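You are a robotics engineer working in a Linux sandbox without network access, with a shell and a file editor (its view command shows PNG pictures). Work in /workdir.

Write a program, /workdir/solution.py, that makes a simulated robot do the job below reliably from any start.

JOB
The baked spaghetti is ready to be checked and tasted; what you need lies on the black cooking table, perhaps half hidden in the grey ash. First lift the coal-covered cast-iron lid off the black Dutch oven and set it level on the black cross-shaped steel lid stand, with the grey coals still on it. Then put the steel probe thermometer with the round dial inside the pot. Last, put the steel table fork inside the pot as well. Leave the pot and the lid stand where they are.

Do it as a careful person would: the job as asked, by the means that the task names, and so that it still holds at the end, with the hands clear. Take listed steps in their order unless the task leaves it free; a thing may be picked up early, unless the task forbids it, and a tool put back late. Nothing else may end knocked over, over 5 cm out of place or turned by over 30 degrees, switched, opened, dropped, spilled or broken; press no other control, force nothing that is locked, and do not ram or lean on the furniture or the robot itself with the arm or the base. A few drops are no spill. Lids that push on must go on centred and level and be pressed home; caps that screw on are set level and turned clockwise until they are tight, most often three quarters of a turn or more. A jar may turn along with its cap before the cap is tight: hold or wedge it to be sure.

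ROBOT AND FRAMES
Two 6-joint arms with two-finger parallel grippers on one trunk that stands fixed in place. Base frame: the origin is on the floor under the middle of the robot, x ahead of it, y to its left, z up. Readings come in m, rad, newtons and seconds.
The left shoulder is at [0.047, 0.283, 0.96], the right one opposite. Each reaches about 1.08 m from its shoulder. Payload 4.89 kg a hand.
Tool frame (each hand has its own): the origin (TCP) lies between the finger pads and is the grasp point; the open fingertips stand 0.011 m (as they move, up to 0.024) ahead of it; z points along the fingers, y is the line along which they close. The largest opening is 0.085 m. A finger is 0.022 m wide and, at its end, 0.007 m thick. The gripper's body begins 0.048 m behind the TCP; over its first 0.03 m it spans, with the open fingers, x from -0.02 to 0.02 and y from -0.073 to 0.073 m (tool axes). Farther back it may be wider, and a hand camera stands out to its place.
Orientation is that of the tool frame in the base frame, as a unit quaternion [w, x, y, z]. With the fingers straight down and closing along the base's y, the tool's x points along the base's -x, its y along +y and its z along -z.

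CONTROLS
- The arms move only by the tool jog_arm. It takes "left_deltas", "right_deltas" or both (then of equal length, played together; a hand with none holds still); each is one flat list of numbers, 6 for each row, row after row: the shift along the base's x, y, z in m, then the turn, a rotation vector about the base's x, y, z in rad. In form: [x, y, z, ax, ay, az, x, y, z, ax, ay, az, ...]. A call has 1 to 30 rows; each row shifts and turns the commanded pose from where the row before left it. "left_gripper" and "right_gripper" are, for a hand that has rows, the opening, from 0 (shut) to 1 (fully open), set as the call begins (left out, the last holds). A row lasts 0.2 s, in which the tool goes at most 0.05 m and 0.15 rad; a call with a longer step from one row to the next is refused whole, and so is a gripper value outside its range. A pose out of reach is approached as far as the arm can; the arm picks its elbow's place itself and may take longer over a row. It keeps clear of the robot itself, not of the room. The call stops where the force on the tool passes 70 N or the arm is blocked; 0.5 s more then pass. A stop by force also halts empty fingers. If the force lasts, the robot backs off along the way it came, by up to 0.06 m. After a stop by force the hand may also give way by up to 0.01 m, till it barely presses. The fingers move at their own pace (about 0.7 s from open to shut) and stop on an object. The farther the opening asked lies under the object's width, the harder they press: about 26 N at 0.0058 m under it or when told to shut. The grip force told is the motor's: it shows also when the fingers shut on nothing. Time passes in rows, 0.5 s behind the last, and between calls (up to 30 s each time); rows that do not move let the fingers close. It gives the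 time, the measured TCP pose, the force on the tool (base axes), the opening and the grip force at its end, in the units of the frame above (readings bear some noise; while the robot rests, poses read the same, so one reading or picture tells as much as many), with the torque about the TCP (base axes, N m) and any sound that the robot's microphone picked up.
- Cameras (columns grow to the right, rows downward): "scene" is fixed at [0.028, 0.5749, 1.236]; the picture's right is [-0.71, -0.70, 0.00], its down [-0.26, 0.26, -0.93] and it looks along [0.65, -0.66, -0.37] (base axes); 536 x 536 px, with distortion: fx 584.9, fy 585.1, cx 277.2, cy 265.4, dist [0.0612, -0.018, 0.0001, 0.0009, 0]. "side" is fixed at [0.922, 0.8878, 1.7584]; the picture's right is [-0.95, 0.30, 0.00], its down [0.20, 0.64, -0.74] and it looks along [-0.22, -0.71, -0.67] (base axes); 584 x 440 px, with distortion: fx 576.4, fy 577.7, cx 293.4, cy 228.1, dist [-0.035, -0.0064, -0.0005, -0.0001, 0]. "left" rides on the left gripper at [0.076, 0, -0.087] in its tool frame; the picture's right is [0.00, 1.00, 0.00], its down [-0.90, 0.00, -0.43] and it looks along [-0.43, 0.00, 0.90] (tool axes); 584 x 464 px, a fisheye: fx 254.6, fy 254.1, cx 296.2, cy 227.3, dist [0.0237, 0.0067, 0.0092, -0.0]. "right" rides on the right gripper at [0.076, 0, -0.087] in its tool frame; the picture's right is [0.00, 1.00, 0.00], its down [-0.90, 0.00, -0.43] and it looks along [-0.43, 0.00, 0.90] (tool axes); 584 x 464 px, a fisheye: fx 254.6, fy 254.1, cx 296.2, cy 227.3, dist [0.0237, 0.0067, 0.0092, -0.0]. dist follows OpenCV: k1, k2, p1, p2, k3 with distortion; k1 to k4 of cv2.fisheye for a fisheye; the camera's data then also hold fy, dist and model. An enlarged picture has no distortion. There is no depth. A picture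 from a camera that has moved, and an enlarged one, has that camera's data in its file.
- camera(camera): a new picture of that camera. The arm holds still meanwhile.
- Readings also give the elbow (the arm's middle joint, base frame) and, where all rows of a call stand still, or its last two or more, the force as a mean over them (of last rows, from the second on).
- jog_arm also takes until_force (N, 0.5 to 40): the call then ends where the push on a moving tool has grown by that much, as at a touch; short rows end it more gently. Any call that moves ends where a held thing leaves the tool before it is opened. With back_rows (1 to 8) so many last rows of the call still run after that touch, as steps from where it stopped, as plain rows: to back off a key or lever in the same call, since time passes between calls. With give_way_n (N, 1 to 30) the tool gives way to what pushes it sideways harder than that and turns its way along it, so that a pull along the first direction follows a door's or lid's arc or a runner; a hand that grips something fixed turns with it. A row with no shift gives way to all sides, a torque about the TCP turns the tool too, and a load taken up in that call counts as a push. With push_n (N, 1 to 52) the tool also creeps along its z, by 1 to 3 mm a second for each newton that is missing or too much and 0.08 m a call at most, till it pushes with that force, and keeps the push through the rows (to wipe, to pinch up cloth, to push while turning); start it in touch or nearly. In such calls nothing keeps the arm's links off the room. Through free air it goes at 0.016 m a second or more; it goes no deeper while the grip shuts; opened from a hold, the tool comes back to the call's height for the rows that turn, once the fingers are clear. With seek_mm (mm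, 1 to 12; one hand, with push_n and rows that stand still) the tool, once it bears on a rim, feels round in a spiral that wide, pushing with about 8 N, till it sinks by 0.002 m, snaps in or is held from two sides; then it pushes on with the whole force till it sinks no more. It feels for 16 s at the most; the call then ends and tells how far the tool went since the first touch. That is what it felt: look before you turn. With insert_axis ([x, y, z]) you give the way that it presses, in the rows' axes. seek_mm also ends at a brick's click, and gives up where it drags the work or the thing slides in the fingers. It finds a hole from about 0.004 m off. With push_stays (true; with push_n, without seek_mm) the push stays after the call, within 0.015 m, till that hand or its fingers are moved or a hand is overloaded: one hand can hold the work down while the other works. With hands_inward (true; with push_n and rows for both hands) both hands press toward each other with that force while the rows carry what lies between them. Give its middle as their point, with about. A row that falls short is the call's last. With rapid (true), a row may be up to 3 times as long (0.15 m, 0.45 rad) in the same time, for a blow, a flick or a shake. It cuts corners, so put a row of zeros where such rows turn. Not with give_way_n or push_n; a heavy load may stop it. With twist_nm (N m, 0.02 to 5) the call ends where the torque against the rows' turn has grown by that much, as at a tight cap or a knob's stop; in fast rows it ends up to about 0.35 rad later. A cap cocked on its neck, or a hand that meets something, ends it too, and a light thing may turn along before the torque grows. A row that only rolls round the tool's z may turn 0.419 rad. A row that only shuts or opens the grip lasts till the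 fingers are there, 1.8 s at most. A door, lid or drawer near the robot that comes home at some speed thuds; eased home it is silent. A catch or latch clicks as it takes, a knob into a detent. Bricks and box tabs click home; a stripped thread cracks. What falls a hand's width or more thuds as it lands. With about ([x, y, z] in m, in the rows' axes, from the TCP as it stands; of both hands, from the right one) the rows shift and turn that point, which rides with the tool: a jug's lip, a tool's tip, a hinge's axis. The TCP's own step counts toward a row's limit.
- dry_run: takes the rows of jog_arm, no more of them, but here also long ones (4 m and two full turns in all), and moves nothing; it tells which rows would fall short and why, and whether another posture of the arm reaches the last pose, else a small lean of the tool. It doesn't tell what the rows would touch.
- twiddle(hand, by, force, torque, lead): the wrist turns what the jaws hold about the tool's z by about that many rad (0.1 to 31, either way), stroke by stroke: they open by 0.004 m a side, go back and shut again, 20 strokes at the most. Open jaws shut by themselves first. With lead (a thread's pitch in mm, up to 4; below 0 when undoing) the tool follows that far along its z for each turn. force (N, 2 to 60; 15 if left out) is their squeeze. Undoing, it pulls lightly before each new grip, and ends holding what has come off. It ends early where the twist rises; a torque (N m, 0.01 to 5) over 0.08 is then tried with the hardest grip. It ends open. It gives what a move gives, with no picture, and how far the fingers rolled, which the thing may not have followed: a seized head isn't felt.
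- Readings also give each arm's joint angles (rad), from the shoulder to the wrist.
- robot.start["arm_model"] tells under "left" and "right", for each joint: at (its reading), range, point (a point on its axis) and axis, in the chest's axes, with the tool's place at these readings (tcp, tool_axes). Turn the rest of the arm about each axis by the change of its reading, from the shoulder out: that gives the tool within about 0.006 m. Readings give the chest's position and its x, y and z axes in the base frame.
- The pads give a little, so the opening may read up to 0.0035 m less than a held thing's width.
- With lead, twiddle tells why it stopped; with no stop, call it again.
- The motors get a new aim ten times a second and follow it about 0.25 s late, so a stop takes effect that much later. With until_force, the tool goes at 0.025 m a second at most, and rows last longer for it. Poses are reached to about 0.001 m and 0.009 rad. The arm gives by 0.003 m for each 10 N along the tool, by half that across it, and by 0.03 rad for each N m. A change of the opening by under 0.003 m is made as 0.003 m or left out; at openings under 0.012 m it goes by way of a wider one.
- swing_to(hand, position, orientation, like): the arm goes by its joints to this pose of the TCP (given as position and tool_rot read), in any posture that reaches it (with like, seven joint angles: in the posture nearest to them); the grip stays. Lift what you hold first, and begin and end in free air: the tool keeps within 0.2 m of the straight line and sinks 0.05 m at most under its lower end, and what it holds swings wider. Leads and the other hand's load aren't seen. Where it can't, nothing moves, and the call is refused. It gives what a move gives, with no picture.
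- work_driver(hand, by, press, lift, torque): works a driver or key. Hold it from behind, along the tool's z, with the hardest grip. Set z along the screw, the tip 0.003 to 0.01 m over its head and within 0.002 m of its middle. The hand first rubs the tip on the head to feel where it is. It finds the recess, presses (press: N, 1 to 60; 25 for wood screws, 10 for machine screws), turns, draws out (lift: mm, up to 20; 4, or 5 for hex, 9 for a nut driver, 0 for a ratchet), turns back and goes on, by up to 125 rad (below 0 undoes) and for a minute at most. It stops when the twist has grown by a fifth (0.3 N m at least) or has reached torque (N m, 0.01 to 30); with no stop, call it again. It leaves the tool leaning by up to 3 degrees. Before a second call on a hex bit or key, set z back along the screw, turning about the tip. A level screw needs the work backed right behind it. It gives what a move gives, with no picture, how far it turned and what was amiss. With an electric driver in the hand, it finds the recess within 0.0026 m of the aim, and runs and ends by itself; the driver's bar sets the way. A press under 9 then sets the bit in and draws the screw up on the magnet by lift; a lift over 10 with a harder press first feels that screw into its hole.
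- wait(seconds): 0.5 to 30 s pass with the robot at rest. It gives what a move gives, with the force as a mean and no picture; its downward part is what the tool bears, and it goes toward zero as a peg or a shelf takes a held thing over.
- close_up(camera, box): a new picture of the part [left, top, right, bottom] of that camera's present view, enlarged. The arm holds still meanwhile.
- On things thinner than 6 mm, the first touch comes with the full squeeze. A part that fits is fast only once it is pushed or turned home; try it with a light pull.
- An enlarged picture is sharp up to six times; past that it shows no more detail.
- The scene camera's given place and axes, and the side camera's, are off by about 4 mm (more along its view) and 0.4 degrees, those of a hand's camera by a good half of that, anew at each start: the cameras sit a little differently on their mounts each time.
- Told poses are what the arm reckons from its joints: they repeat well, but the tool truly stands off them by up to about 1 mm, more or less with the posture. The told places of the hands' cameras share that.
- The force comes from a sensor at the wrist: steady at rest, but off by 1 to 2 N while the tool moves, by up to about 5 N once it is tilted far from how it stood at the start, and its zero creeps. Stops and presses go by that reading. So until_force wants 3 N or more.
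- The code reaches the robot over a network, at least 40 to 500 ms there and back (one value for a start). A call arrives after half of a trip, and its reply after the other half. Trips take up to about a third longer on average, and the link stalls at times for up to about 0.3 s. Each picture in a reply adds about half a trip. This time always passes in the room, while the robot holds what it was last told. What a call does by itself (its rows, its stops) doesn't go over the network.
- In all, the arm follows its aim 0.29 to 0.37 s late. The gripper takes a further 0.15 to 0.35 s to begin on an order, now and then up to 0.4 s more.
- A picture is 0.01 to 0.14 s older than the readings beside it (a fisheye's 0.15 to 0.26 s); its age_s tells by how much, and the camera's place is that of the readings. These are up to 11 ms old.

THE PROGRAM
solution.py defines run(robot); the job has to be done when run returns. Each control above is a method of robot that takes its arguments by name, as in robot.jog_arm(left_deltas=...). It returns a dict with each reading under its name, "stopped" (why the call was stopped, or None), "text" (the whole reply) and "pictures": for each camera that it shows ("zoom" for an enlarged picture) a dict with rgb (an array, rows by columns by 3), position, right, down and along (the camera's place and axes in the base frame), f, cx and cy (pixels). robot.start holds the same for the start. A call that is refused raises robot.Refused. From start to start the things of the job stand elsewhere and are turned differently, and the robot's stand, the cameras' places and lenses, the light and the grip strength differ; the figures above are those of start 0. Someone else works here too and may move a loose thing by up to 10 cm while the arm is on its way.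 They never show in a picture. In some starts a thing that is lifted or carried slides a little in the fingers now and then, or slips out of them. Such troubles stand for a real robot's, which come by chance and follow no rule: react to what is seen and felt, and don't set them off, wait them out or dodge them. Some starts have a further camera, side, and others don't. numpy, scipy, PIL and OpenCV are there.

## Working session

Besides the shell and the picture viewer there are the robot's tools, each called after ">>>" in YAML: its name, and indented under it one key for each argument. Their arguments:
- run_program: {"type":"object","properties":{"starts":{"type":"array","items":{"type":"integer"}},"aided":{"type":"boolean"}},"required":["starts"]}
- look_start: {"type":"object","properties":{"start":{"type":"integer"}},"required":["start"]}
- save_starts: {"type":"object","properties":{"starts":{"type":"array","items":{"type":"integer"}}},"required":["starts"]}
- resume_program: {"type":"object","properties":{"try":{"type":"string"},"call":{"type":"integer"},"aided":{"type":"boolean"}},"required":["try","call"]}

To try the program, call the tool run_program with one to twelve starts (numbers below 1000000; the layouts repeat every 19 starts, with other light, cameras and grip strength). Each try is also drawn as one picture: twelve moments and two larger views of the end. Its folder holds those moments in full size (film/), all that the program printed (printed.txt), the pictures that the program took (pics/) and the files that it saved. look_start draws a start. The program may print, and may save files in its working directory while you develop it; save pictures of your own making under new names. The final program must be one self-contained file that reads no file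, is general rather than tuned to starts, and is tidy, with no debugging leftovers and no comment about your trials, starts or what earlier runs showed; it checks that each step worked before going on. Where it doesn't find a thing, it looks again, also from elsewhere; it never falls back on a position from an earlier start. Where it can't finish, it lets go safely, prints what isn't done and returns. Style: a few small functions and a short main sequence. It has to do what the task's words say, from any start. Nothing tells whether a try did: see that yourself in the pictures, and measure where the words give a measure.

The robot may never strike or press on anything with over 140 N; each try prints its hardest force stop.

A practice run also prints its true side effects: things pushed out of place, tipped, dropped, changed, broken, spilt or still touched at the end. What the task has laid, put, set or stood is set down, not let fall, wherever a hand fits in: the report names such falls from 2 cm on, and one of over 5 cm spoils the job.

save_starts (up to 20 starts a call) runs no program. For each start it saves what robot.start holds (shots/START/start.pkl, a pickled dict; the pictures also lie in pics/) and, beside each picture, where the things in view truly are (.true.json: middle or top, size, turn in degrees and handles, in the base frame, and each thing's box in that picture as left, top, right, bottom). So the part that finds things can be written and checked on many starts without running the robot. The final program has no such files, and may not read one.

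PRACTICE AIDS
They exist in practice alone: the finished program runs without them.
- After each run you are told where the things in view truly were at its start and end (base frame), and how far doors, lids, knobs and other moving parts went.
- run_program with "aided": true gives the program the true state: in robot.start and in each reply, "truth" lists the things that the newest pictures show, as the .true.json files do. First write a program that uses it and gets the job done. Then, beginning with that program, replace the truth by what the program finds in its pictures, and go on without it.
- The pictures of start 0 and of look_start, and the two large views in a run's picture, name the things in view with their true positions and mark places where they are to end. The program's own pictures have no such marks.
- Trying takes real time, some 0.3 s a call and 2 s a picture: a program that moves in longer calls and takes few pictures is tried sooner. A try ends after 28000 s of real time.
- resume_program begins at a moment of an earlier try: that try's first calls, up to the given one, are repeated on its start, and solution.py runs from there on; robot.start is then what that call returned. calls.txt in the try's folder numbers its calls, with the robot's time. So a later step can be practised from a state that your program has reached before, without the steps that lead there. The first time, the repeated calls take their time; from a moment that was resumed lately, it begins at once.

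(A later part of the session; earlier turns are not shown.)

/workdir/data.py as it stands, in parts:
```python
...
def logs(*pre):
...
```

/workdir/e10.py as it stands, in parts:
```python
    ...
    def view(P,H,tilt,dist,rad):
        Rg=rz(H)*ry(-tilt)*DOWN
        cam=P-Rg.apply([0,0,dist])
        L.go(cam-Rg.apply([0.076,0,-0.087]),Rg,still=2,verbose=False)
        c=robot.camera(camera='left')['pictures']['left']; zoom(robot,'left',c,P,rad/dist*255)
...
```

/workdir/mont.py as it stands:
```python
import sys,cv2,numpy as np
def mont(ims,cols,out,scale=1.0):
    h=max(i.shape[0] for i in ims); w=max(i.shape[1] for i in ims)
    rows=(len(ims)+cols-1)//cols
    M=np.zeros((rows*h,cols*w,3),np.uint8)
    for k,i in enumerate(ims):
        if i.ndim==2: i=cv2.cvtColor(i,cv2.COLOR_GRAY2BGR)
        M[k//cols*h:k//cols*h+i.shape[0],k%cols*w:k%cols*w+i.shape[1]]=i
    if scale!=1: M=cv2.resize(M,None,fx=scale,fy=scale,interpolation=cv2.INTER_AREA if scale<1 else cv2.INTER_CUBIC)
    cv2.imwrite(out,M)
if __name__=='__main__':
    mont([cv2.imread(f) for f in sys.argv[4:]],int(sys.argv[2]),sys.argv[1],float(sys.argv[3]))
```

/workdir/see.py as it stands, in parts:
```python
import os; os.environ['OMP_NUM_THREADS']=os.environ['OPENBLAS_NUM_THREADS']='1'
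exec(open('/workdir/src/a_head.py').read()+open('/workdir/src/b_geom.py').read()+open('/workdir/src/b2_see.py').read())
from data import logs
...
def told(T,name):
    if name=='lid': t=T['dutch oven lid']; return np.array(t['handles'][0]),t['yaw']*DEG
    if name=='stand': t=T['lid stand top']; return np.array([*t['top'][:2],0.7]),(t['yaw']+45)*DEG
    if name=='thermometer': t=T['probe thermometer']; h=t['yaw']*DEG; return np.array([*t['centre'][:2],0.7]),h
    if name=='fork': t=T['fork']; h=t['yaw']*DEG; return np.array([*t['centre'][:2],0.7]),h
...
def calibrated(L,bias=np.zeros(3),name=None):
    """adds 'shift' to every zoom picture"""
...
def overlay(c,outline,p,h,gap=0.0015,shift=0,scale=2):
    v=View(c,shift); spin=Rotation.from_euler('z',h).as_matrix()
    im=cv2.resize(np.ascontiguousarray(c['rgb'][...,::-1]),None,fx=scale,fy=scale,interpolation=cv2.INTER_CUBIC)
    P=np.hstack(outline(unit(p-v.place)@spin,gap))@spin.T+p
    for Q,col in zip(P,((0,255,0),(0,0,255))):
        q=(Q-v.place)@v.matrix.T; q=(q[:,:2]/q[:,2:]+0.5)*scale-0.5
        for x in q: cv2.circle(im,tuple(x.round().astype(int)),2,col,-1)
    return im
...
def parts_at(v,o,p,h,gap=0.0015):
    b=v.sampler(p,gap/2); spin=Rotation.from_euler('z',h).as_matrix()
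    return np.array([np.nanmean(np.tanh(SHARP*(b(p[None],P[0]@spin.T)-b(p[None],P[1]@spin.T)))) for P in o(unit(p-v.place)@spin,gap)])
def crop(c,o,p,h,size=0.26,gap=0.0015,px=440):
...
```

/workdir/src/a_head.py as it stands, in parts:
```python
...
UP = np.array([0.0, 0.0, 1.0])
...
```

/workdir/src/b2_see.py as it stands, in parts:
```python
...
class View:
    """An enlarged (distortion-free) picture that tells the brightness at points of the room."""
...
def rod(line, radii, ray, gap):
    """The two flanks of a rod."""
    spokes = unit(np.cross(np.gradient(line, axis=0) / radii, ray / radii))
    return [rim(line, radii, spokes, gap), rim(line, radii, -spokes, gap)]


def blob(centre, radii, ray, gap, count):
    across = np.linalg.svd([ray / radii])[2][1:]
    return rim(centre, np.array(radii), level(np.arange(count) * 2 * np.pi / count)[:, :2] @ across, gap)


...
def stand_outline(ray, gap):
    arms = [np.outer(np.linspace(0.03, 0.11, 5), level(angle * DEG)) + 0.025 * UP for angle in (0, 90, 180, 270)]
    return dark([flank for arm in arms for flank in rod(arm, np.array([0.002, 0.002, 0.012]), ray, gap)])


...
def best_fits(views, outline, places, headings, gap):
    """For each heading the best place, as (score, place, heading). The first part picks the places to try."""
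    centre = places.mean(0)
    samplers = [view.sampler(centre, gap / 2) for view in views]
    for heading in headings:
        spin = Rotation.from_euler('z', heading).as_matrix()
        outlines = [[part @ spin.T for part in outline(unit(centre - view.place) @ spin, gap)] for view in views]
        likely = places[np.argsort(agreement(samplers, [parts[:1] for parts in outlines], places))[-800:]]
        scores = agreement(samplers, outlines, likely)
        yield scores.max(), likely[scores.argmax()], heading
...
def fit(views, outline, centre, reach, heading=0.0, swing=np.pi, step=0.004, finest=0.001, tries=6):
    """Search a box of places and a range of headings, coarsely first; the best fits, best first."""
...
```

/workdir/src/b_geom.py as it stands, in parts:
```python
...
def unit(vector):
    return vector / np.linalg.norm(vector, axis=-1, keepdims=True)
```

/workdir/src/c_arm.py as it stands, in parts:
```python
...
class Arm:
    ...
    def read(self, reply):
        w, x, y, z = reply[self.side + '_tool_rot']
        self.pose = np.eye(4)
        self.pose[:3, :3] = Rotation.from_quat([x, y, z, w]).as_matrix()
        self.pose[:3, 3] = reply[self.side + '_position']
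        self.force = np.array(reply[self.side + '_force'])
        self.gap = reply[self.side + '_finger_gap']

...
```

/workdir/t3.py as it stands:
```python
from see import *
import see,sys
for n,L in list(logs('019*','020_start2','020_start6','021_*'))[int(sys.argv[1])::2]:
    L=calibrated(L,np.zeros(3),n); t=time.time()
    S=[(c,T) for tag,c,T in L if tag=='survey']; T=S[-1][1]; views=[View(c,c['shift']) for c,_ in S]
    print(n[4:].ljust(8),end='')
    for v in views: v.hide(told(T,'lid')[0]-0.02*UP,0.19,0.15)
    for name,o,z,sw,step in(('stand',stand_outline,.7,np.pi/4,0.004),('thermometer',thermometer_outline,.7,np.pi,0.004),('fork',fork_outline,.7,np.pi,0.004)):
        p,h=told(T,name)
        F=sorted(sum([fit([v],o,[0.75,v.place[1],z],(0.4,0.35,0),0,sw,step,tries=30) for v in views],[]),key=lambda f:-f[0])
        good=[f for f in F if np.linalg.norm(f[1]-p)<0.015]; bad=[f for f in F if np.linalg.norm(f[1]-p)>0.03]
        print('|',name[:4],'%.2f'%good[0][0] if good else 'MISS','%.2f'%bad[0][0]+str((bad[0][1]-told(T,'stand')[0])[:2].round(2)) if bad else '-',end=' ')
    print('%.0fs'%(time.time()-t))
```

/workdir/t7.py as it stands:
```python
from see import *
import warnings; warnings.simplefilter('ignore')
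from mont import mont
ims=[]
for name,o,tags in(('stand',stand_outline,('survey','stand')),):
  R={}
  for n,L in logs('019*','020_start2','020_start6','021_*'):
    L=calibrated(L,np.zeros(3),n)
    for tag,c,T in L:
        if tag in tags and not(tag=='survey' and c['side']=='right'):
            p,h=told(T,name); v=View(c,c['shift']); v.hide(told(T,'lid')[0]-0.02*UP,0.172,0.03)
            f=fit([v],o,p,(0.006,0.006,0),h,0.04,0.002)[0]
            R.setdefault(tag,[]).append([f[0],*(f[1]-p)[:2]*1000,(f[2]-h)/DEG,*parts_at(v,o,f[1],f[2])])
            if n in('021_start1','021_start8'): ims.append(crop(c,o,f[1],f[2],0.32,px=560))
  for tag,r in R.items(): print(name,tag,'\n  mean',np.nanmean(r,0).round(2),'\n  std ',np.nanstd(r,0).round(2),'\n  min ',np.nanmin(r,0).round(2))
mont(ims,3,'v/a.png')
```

View /workdir/v/a.png

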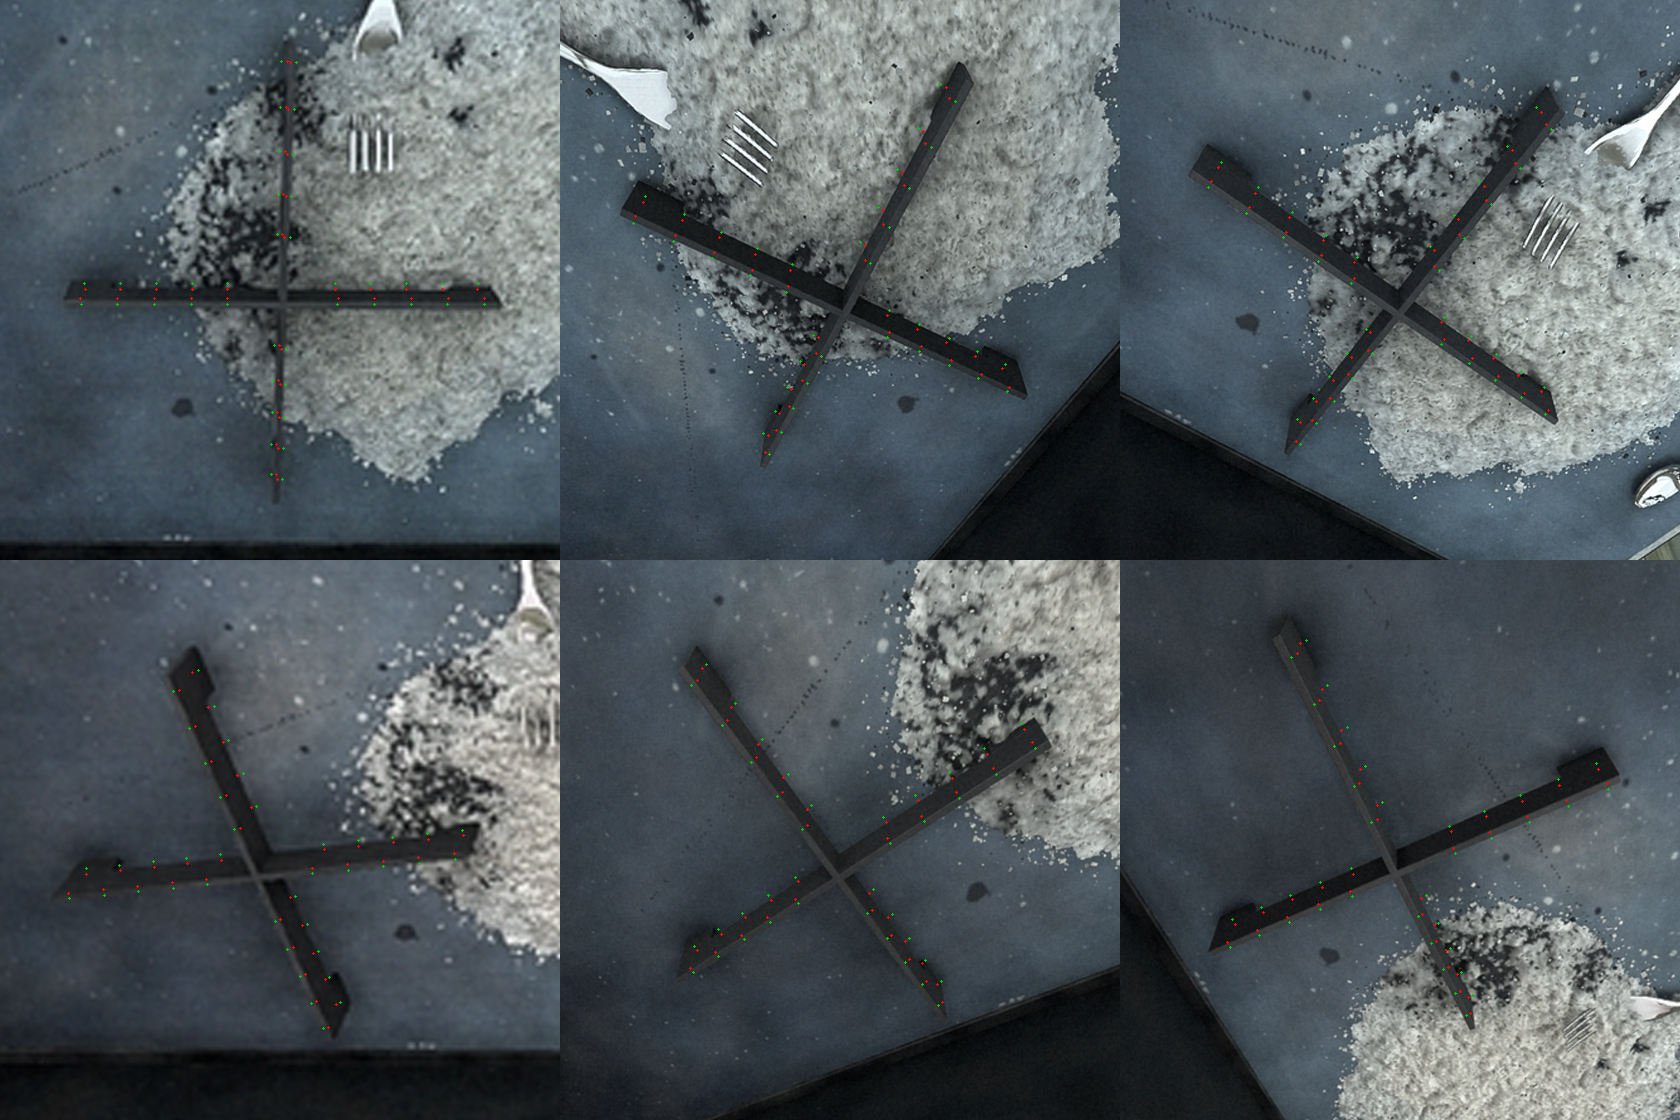

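```bash
cd /workdir && python3 - <<'E'
import re
s=open('src/b2_see.py').read()
s=s.replace("np.gradient(line, axis=0) / radii, ray / radii","np.gradient(line, axis=0) / radii, (line - eye) / radii").replace("np.linalg.svd([ray / radii])","np.linalg.svd([(centre - eye) / radii])")
s=s.replace("outline(unit(centre - view.place) @ spin, gap)","outline((view.place - centre) @ spin, gap)")
s=re.sub(r"\bray\b","eye",s)
s=s.replace("np.linspace(0.03, 0.11, 5)","np.linspace(0.025, 0.1, 6)").replace("np.array([0.002, 0.002, 0.012]), eye, gap)","np.array([0.0025, 0.0025, 0.013]), eye, max(gap, 0.004))")
open('src/b2_see.py','w').write(s)
s=open('see.py').read()
s=s.replace("o(unit(p-v.place)@spin","o((v.place-p)@spin").replace("outline(unit(p-v.place)@spin","outline((v.place-p)@spin")
open('see.py','w').write(s)
E
python3 t7.py; cat > t8.py <<'E'
from see import *
for n,L in logs('019*','020_start2','020_start6','021_*'):
    L=calibrated(L,np.zeros(3),n); print(n[4:].ljust(8),end='')
    for tags in('stand','lid','probe thermometer'):
        C=[(c,T) for tag,c,T in L if tag==tags]; views=[View(c,c['shift']) for c,_ in C]; T=C[-1][1]
        p,h=told(T,'stand'); mid=p if tags=='stand' else told(T,'lid' if tags=='lid' else 'thermometer')[0]*[1,1,0]+0.7*UP
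        f=fit(views,stand_outline,mid+[.03,.02,0],(0.12,0.12,0),0,np.pi/4,tries=10)[0]
        print(tags,'%.2f'%f[0],((f[1]-p)[:2]*1000).round() if tags=='stand' else '',end=' | ')
    print()
E
python3 t8.py; python3 t3.py 0 > /tmp/o1 & python3 t3.py 1 > /tmp/o2; wait; cat /tmp/o1 /tmp/o2 | cut -c1-45
```

```text
stand survey 
  mean [ 0.72 -1.   -0.64 -0.31  0.9   0.7   0.82  0.74  0.93  0.96  0.55  0.79] 
  std  [0.07 2.7  2.6  0.51 0.06 0.1  0.08 0.11 0.13 0.09 0.16 0.11] 
  min  [ 0.58 -8.   -4.   -1.15  0.78  0.57  0.64  0.52  0.54  0.68  0.31  0.58]
stand stand 
  mean [ 0.76 -0.59  0.27 -0.36  0.82  0.66  0.91  0.86  0.89  0.96  0.81  0.84] 
  std  [0.04 1.47 1.42 0.64 0.14 0.13 0.07 0.13 0.08 0.04 0.16 0.14] 
  min  [ 0.65 -3.   -2.   -1.15  0.42  0.31  0.72  0.6   0.73  0.83  0.45  0.35]
start0  stand 0.75 [-1.  0.] | lid 0.35  | probe thermometer 0.32  | 
start2  stand 0.80 [-2.  2.] | lid 0.29  | probe thermometer 0.32  | 
start6  stand 0.83 [-1.  0.] | lid 0.29  | probe thermometer 0.35  | 
start1  stand 0.82 [-1.  0.] | lid 0.30  | probe thermometer 0.41  | 
start10 stand 0.79 [ 0. -1.] | lid 0.32  | probe thermometer 0.36  | 
start11 stand 0.81 [-2. -1.] | lid 0.27  | probe thermometer 0.41  | 
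start3  stand 0.69 [2. 1.] | lid 0.30  | probe thermometer 0.29  | 
start4  stand 0.80 [0. 1.] | lid 0.27  | probe thermometer 0.35  | 
start5  stand 0.80 [-1.  0.] | lid 0.32  | probe thermometer 0.37  | 
start7  stand 0.77 [-1. -2.] | lid 0.29  | probe thermometer 0.35  | 
start8  stand 0.68 [-1. -1.] | lid 0.37  | probe thermometer 0.42  | 
start0  | stan 0.77 0.48[-0.22 -0.65] | ther 
start6  | stan 0.81 0.49[-0.27 -0.65] | ther 
start10 | stan 0.64 0.50[-0.37 -0.17] | ther 
start3  | stan 0.81 0.53[-0.32 -0.65] | ther 
start5  | stan 0.61 0.52[-0.22  0.05] | ther 
start8  | stan 0.78 0.58[-0.24  0.18] | ther 
start2  | stan 0.57 0.55[-0.23  0.05] | ther 
start1  | stan 0.70 0.46[ 0.09 -0.67] | ther 
start11 | stan 0.74 0.46[ 0.07 -0.69] | ther 
start4  | stan 0.75 0.48[-0.27 -0.65] | ther 
start7  | stan 0.75 0.45[-0.31 -0.15] | ther 
```

```bash
cd /workdir && ls && cat mk.sh && for f in src/a_head.py src/b_geom.py src/b2_see.py src/c_arm.py; do echo "#### $f"; cat $f; done
```

```text
base.py
data.py
dev.py
e1.py
e10.py
e11.py
e12.py
e13.py
e14.py
e2.py
e3.py
e4.py
e5.py
e6.py
e7.py
e8.py
e9.py
kin.py
mk.sh
mont.py
moved.py
ortho.py
pics
plan2.py
runs
see.py
shots
solution.py
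src
start0
summ.py
t1.py
t2.py
t3.py
t4.py
t5.py
t6.py
t7.py
t8.py
v
cat src/a_head.py src/b_geom.py src/c_arm.py src/d_aid.py src/e_job.py > solution.py
#### src/a_head.py
"""Hook the Dutch oven's lid onto its stand, then lay the thermometer and the fork in the pot.

The lid is too heavy for a pinch, so it rides on the lower finger of an open, nearly level hand.
Lengths are in metres, angles in radians; a pose is a 4 x 4 matrix in the base frame.
"""
from itertools import product

import cv2
import numpy as np
from scipy.spatial.transform import Rotation

UP = np.array([0.0, 0.0, 1.0])
DEG = np.pi / 180
CAMERA = np.array([0.076, 0.0, -0.087])  # hand camera in the tool frame

LID_RADIUS = 0.169
LID_WEIGHT = 36.0
BAR_ON_POT = 0.187    # height of the lid's handle bar over the table
BAR_ON_STAND = 0.085
POT_RIM = 0.141
POT_INSIDE = 0.152
POT_OUTSIDE = 0.19    # with lugs and bail
FOOD_LEVEL = 0.10
HOOK_DEPTH = 0.043    # from the fingertip to the notch behind the pad
HOOK_SIDE = 0.036     # from the hand's axis to a bar that lies on the open finger


class Unfinished(Exception):
    """A step could not be done."""


#### src/b_geom.py
# ---------------------------------------------------------------- geometry

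def level(heading):
    return np.stack([np.cos(heading), np.sin(heading), np.zeros_like(heading)], -1)


def bearing(vector):
    return np.arctan2(vector[..., 1], vector[..., 0])


def wrap(angle):
    return (angle + np.pi) % (2 * np.pi) - np.pi


def dot(a, b):
    return (a * b).sum(-1)


def tool_pose(place, heading=0.0, tilt=0.0, roll=0.0):
    """Fingers down, then tilted toward the heading and rolled about their own axis."""
    pose = np.eye(4)
    pose[:3, :3] = Rotation.from_euler('ZYZ', [heading, np.pi - tilt, roll]).as_matrix()
    pose[:3, 3] = place
    return pose


def shifted(pose, shift):
    pose = pose.copy()
    pose[:3, 3] += shift
    return pose


def between(start, end, shares):
    """Poses on the straight way from start to end."""
    turn = Rotation.from_matrix(end[:3, :3] @ start[:3, :3].T).as_rotvec()
    poses = np.tile(start, (len(shares), 1, 1))
    poses[:, :3, :3] = Rotation.from_rotvec(np.outer(shares, turn)).as_matrix() @ start[:3, :3]
    poses[:, :3, 3] += np.outer(shares, end[:3, 3] - start[:3, 3])
    return poses


def through(*poses):
    return np.concatenate([between(a, b, np.linspace(0, 1, 9)) for a, b in zip(poses, poses[1:])])


def clearance(points, radius, rings):
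    """Least gap between balls and upright rings, each (centre of its top, inner, outer radius)."""
    least = np.inf
    for top, inner, outer in rings:
        apart = points - top
        out = np.hypot(apart[..., 0], apart[..., 1])
        beside, above = np.maximum(inner - out, out - outer), apart[..., 2]
        gap = np.where((beside > 0) & (above > 0), np.hypot(beside, above), np.maximum(beside, above))
        least = min(least, (gap - radius).min())
    return least


def post(top, radius):
    return top, -np.inf, radius




def unit(vector):
    return vector / np.linalg.norm(vector, axis=-1, keepdims=True)
#### src/b2_see.py


# ---------------------------------------------------------------- seeing

class View:
    """An enlarged (distortion-free) picture that tells the brightness at points of the room."""

    def __init__(self, picture, shift=0.0):
        self.place = picture['position'] + shift
        lens = np.array([[picture['f'], 0, picture['cx']], [0, picture['f'], picture['cy']], [0, 0, 1]])
        self.matrix = lens @ [picture['right'], picture['down'], picture['along']]
        self.grey = picture['rgb'].mean(2, dtype=np.float32) + 8
        self.hidden = np.zeros_like(self.grey)

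    def hide(self, top, radius, height):
        """Leave out what an upright cylinder covers."""
        ring = top + radius * level(np.arange(0, 360, 10) * DEG)
        seen = (np.vstack([ring, ring - height * UP]) - self.place) @ self.matrix.T
        seen = seen[seen[:, 2] > 0.02]
        if len(seen):
            cv2.fillConvexPoly(self.hidden, cv2.convexHull((seen[:, :2] / seen[:, 2:]).astype(np.int32)), np.nan)

    def sampler(self, centre, blur):
        sigma = blur * np.linalg.det(self.matrix) ** 0.5 / np.linalg.norm(centre - self.place)
        image = np.log(cv2.GaussianBlur(self.grey, (0, 0), max(sigma, 0.5))) + self.hidden

        def brightness(places, offsets):
            u, v, w = np.float32(self.matrix @ offsets.T)[:, :, None] + np.float32(self.matrix @ (places - self.place).T)[:, None]
            return cv2.remap(image, u / w, v / w, cv2.INTER_LINEAR, borderValue=np.nan)
        return brightness


def rim(centres, radii, spokes, gap):
    """Points just inside and just outside the surface of ellipsoids."""
    normals = unit(spokes / radii)
    edge = centres + radii * spokes
    return np.stack([edge - np.minimum(gap, dot(radii * spokes, normals))[:, None] * normals, edge + gap * normals])


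def rod(line, radii, eye, gap):
    """The two flanks of a rod."""
    spokes = unit(np.cross(np.gradient(line, axis=0) / radii, (line - eye) / radii))
    return [rim(line, radii, spokes, gap), rim(line, radii, -spokes, gap)]


def blob(centre, radii, eye, gap, count):
    across = np.linalg.svd([(centre - eye) / radii])[2][1:]
    return rim(centre, np.array(radii), level(np.arange(count) * 2 * np.pi / count)[:, :2] @ across, gap)


def dark(parts):
    return [part[::-1] for part in parts]


# An outline is a list of parts; a part holds pairs of points, the first lighter than the second.

def fingers_outline(eye, gap):
    """The light side faces of the open pads, in the tool frame."""
    parts = []
    for side in (1, -1):
        mirror = np.array([1, side, 1])
        for edge, normal in (([0.011, 0.0425, -0.022], [0.011, 0.0425, 0.007]), [0.7, 0.7, 0]), (([0.011, 0.044, -0.0265], [0.011, 0.048, -0.0265]), [0.4, 0, 0.9]):
            parts.append(mirror * (np.linspace(*edge, 6) + gap * np.multiply.outer([[1], [-1]], normal)))
    return parts


def ash_outline(eye, gap):
    """The light ash inside the lid's dark rim."""
    spokes = level(np.arange(0, 360, 10) * DEG)
    return np.split(np.stack([0.135 * spokes - 0.033 * UP, 0.162 * spokes - 0.022 * UP]), 6, 1)


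def handle_outline(eye, gap):
    """The lid's dark arch and its three legs."""
    arc = level(np.linspace(15, 165, 15) * DEG)[:, [0, 2, 1]]
    arch = np.sign(arc) * np.abs(arc) ** 0.9 * [0.0345, 0, 0.05] - 0.0485 * UP
    legs = [np.hstack(rod(0.085 * level(angle * DEG) - np.outer([0.025, 0.015, 0.005], UP), 0.0083, eye, gap)) for angle in (90, 210, 330)]
    return dark([half for flank in rod(arch, 0.0047, eye, gap) for half in np.array_split(flank, 2, 1)] + legs)


def stand_outline(eye, gap):
    arms = [np.outer(np.linspace(0.025, 0.1, 6), level(angle * DEG)) + 0.025 * UP for angle in (0, 90, 180, 270)]
    return dark([flank for arm in arms for flank in rod(arm, np.array([0.0025, 0.0025, 0.013]), eye, max(gap, 0.004))])


def versus(points, *shifts):
    """Points that are lighter than their neighbours at the shifts."""
    return np.hstack([np.stack([points, points + shift]) for shift in shifts])


def halves(parts):
    return [half for part in parts for half in np.array_split(part, 2, 1)]


def thermometer_outline(eye, gap):
    """The stem slopes down to the table from the dial, whose top flat mirrors the sky."""
    stem = np.linspace([-0.038, 0, 0.022], [0.064, 0, 0.002], 8)
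    flat = np.linspace([-0.057, -0.011, 0.0515], [-0.057, 0.011, 0.0515], 3)
    ahead = np.array([1.0, 0, 0])
    return ([np.hstack(rod(stem[1::2], 0.0016, eye, 0.007)), versus(stem[-1:], 0.009 * ahead + gap * ahead, 0.025 * ahead)]
            + halves(rod(stem, 0.0016, eye, gap)) + [versus(flat, side * 0.01 * ahead, side * 0.03 * ahead) for side in (1, -1)])


def cutlery_handle(steps, widths, eye, gap):
    line = np.linspace([steps[0] + 0.005, 0, 0.006], [steps[-1], 0, 0.006], 12)
    radii = np.outer(np.interp(line[:, 0], steps, widths), [1, 1, 0.2])
    end = versus(np.array([[steps[0] + gap + 0.001, 0, 0.006]]), [-2 * gap - 0.002, 0, 0], [-0.02, 0, 0])
    return [np.hstack(rod(line[::3], radii[::3], eye, 0.006)), end] + halves(rod(line, radii, eye, gap))


def fork_outline(eye, gap):
    tines = [np.hstack(rod(np.array([[0.082, y, 0.014], [0.092, y, 0.018]]), 0.0012, eye, min(gap, 0.002))) for y in (-0.01, -0.0033, 0.0033, 0.01)]
    return cutlery_handle((-0.096, -0.056, 0.014, 0.036), (0.0052, 0.0052, 0.0025, 0.01), eye, gap) + halves([np.hstack(tines)])


def spoon_outline(eye, gap):
    return cutlery_handle((-0.07, -0.05, 0.02), (0.0046, 0.0046, 0.002), eye, gap) + halves([blob([0.048, 0, 0.005], (0.023, 0.014, 0.002), eye, gap, 12)])


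def agreement(samplers, outlines, places):
    """How well all parts of the outlines are seen at each place: 0 is chance, 1 a perfect fit."""
    total = seen = 0
    for brightness, parts in zip(samplers, outlines):
        sizes = [part.shape[1] for part in parts]
        shares = np.float32(np.eye(len(parts)) / sizes).repeat(sizes, 1)
        light, shade = np.hstack(parts)
        contrast = np.tanh(SHARP * (brightness(places, light) - brightness(places, shade)))
        known = np.isfinite(contrast)
        total, seen = total + shares @ np.where(known, contrast, 0), seen + shares @ known
    return 1 - np.sqrt(np.mean((1 - (total + 0.03) / (seen + 0.1)) ** 2, 0))


def best_fits(views, outline, places, headings, gap):
    """For each heading the best place, as (score, place, heading). The first part picks the places to try."""
    centre = places.mean(0)
    samplers = [view.sampler(centre, gap / 2) for view in views]
    for heading in headings:
        spin = Rotation.from_euler('z', heading).as_matrix()
        outlines = [[part @ spin.T for part in outline((view.place - centre) @ spin, gap)] for view in views]
        likely = places[np.argsort(agreement(samplers, [parts[:1] for parts in outlines], places))[-800:]]
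        scores = agreement(samplers, outlines, likely)
        yield scores.max(), likely[scores.argmax()], heading
SHARP=3


def spread(centre, reach, step):
    return centre + step * np.arange(-round(reach / step), round(reach / step) + 1)


def grid(centre, reach, step):
    return np.stack(np.meshgrid(*(spread(c, r, step) for c, r in zip(centre, reach))), -1).reshape(-1, 3)


def fit(views, outline, centre, reach, heading=0.0, swing=np.pi, step=0.004, finest=0.001, tries=6):
    """Search a box of places and a range of headings, coarsely first; the best fits, best first."""
    coarse = step
    patches = np.array_split(grid(centre, reach, step), 1 + np.prod(np.array(reach) * 2 / step + 1) // 10000)
    fits = [found for patch in patches for found in best_fits(views, outline, patch, spread(heading, swing, 20 * step), step)]
    fits = sorted(fits, key=lambda found: -found[0])[:tries]
    while step > finest:
        step /= 2
        fits = [max(best_fits(views, outline, grid(place, np.minimum(reach, 4 * step), step), spread(turn, min(swing, 40 * step), 20 * step), min(coarse, max(step, 0.0015))), key=lambda found: found[0]) for _, place, turn in fits]
    return sorted(fits, key=lambda found: -found[0])
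#### src/c_arm.py
# ---------------------------------------------------------------- arms

LINK_BALLS = (12, 6, 4, 4)  # forearm and the three wrist links
LINK_RADII = (0.06, 0.045, 0.045, 0.042)


class Arm:
    def __init__(self, robot, side):
        self.robot, self.side = robot, side
        model = robot.start['arm_model'][side]
        point, axis = np.array(model['point']), np.array(model['axis'])
        self.base = point[0] + robot.start['chest position']
        self.mirror = np.array([1.0, axis[0, 2], 1.0])
        self.upper = np.linalg.norm(np.cross(point[3] - point[1], axis[1]))
        self.fore = np.linalg.norm(np.cross(point[4] - point[3], axis[1]))
        self.offset = abs((point[5] - point[0]) @ axis[1])
        self.neck = np.linalg.norm(np.cross(point[6] - point[5], axis[6]))
        self.hand = abs((model['tcp'] - point[5]) @ axis[6])
        self.limits = np.array(model['range'])
        self.rest = tool_pose([0.42, np.copysign(0.5, self.base[1]), 1.22])
        self.read(robot.start)
        self.aim = self.pose

    def read(self, reply):
        w, x, y, z = reply[self.side + '_tool_rot']
        self.pose = np.eye(4)
        self.pose[:3, :3] = Rotation.from_quat([x, y, z, w]).as_matrix()
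        self.pose[:3, 3] = reply[self.side + '_position']
        self.force = np.array(reply[self.side + '_force'])
        self.gap = reply[self.side + '_finger_gap']

    def posture(self, poses):
        """Joint angles for the poses, the reach left over, and points along forearm and wrist."""
        place, x, z = poses[:, :3, 3] - self.base, poses[:, :3, 0], poses[:, :3, 2]
        place, x, z = place * self.mirror, x * self.mirror, z * self.mirror
        wrist = place - self.hand * z
        q1 = bearing(wrist) - np.arcsin(np.minimum(1, self.offset / np.hypot(wrist[:, 0], wrist[:, 1])))
        out, inward = level(q1), level(q1 + np.pi / 2)
        pitch = np.arctan2(dot(z, out), z[:, 2]) - np.pi / 2
        neck = np.sin(pitch)[:, None] * out + np.cos(pitch)[:, None] * UP
        knee = wrist - self.neck * neck
        span = np.hypot(dot(knee, out), knee[:, 2])
        q4 = np.arccos(np.clip((span ** 2 - self.upper ** 2 - self.fore ** 2) / (2 * self.upper * self.fore), -1, 1))
        q2 = np.arctan2(dot(knee, out), knee[:, 2]) - np.arctan2(self.fore * np.sin(q4), self.upper + self.fore * np.cos(q4))
        middle = self.limits[4].mean()
        q5 = wrap(q2 + q4 + np.pi / 2 - pitch - middle) + middle
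        q6 = np.arccos(np.clip(dot(z, inward), -1, 1))
        q7 = np.arctan2(dot(np.cross(x, neck), z), -dot(x, neck))
        elbow = self.upper * (np.sin(q2)[:, None] * out + np.cos(q2)[:, None] * UP)
        cuff = knee - (self.offset - 0.007) * inward
        links = [(elbow, cuff + 0.02 * (cuff - elbow)), (cuff, knee), (knee - 0.02 * neck, wrist), (wrist, wrist + 0.14 * z)]
        points = np.concatenate([np.linspace(a, b, n) for (a, b), n in zip(links, LINK_BALLS)])
        joints = np.stack([q1, q2, 0 * q1, q4, q5, q6, q7], 1)
        return joints, self.upper + self.fore - span.max(), points * self.mirror + self.base

    def margin(self, poses, rings):
        """How safe a way is: the least of spare reach, joint range and the links' clearance."""
        joints, spare, points = self.posture(poses)
        if np.abs(np.diff(joints, axis=0)).max(initial=0) > np.pi:
            return -1.0
        free = np.minimum(joints - self.limits[:, 0], self.limits[:, 1] - joints)[:, [0, 1, 4, 5, 6]].min()
        return min(2 * spare, 0.2 * free, clearance(points, np.repeat(LINK_RADII, LINK_BALLS)[:, None], rings))

    def move(self, *goals, speed=0.1, grip=None, **options):
        """Go straight from goal to goal, easing in and out; False if the arm was stopped."""
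        poses = [self.aim]
        for goal in goals:
            shift = np.linalg.norm(goal[:3, 3] - poses[-1][:3, 3])
            turn = Rotation.from_matrix(goal[:3, :3] @ poses[-1][:3, :3].T).magnitude()
            count = int(np.pi / 2 * max(shift, 0.3 * turn) / (0.2 * speed)) + 1
            poses.extend(between(poses[-1], goal, (1 - np.cos(np.pi * np.arange(1, count + 1) / count)) / 2))
        poses = np.array(poses + 2 * [poses[-1]])
        turns = Rotation.from_matrix(poses[1:, :3, :3] @ poses[:-1, :3, :3].transpose(0, 2, 1)).as_rotvec()
        rows = np.hstack([np.diff(poses[:, :3, 3], axis=0), turns])
        if grip is not None:
            options[self.side + '_gripper'] = grip
        for first in range(0, len(rows), 30):
            reply = self.robot.jog_arm(**{self.side + '_deltas': rows[first:first + 30].ravel().tolist()}, **options)
            self.read(reply)
            trace('move', self, poses[min(first + 30, len(rows))], reply)
            if reply['stopped']:
                self.aim = self.pose
                return False
        self.aim = poses[-1]
        return True

    def go(self, *goals, **options):
        if not self.move(*goals, **options):
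            raise Unfinished(f'the {self.side} arm was stopped on its way')

    def grip(self, gap):
        reply = self.robot.jog_arm(**{self.side + '_deltas': [0.0] * 48, self.side + '_gripper': min(1.0, gap / 0.085)})
        self.read(reply)
        trace('grip', self, self.aim, reply)

    def swing(self, goal):
        """Go through free air to a pose, ending in the posture that the plans assume."""
        x, y, z, w = Rotation.from_matrix(goal[:3, :3]).as_quat().tolist()
        like = self.posture(goal[None])[0][0].tolist()
        try:
            reply = self.robot.swing_to(hand=self.side, position=goal[:3, 3].tolist(), orientation=[w, x, y, z], like=like)
        except self.robot.Refused:
            print('REFUSED')
            self.go(goal, speed=0.15)
            return
        self.read(reply)
        trace('swing', self, goal, reply)
        self.aim = self.pose if reply['stopped'] else goal

    def park(self):
        if np.linalg.norm(self.pose[:3, 3] - self.rest[:3, 3]) > 0.01:
            self.swing(self.rest)
```

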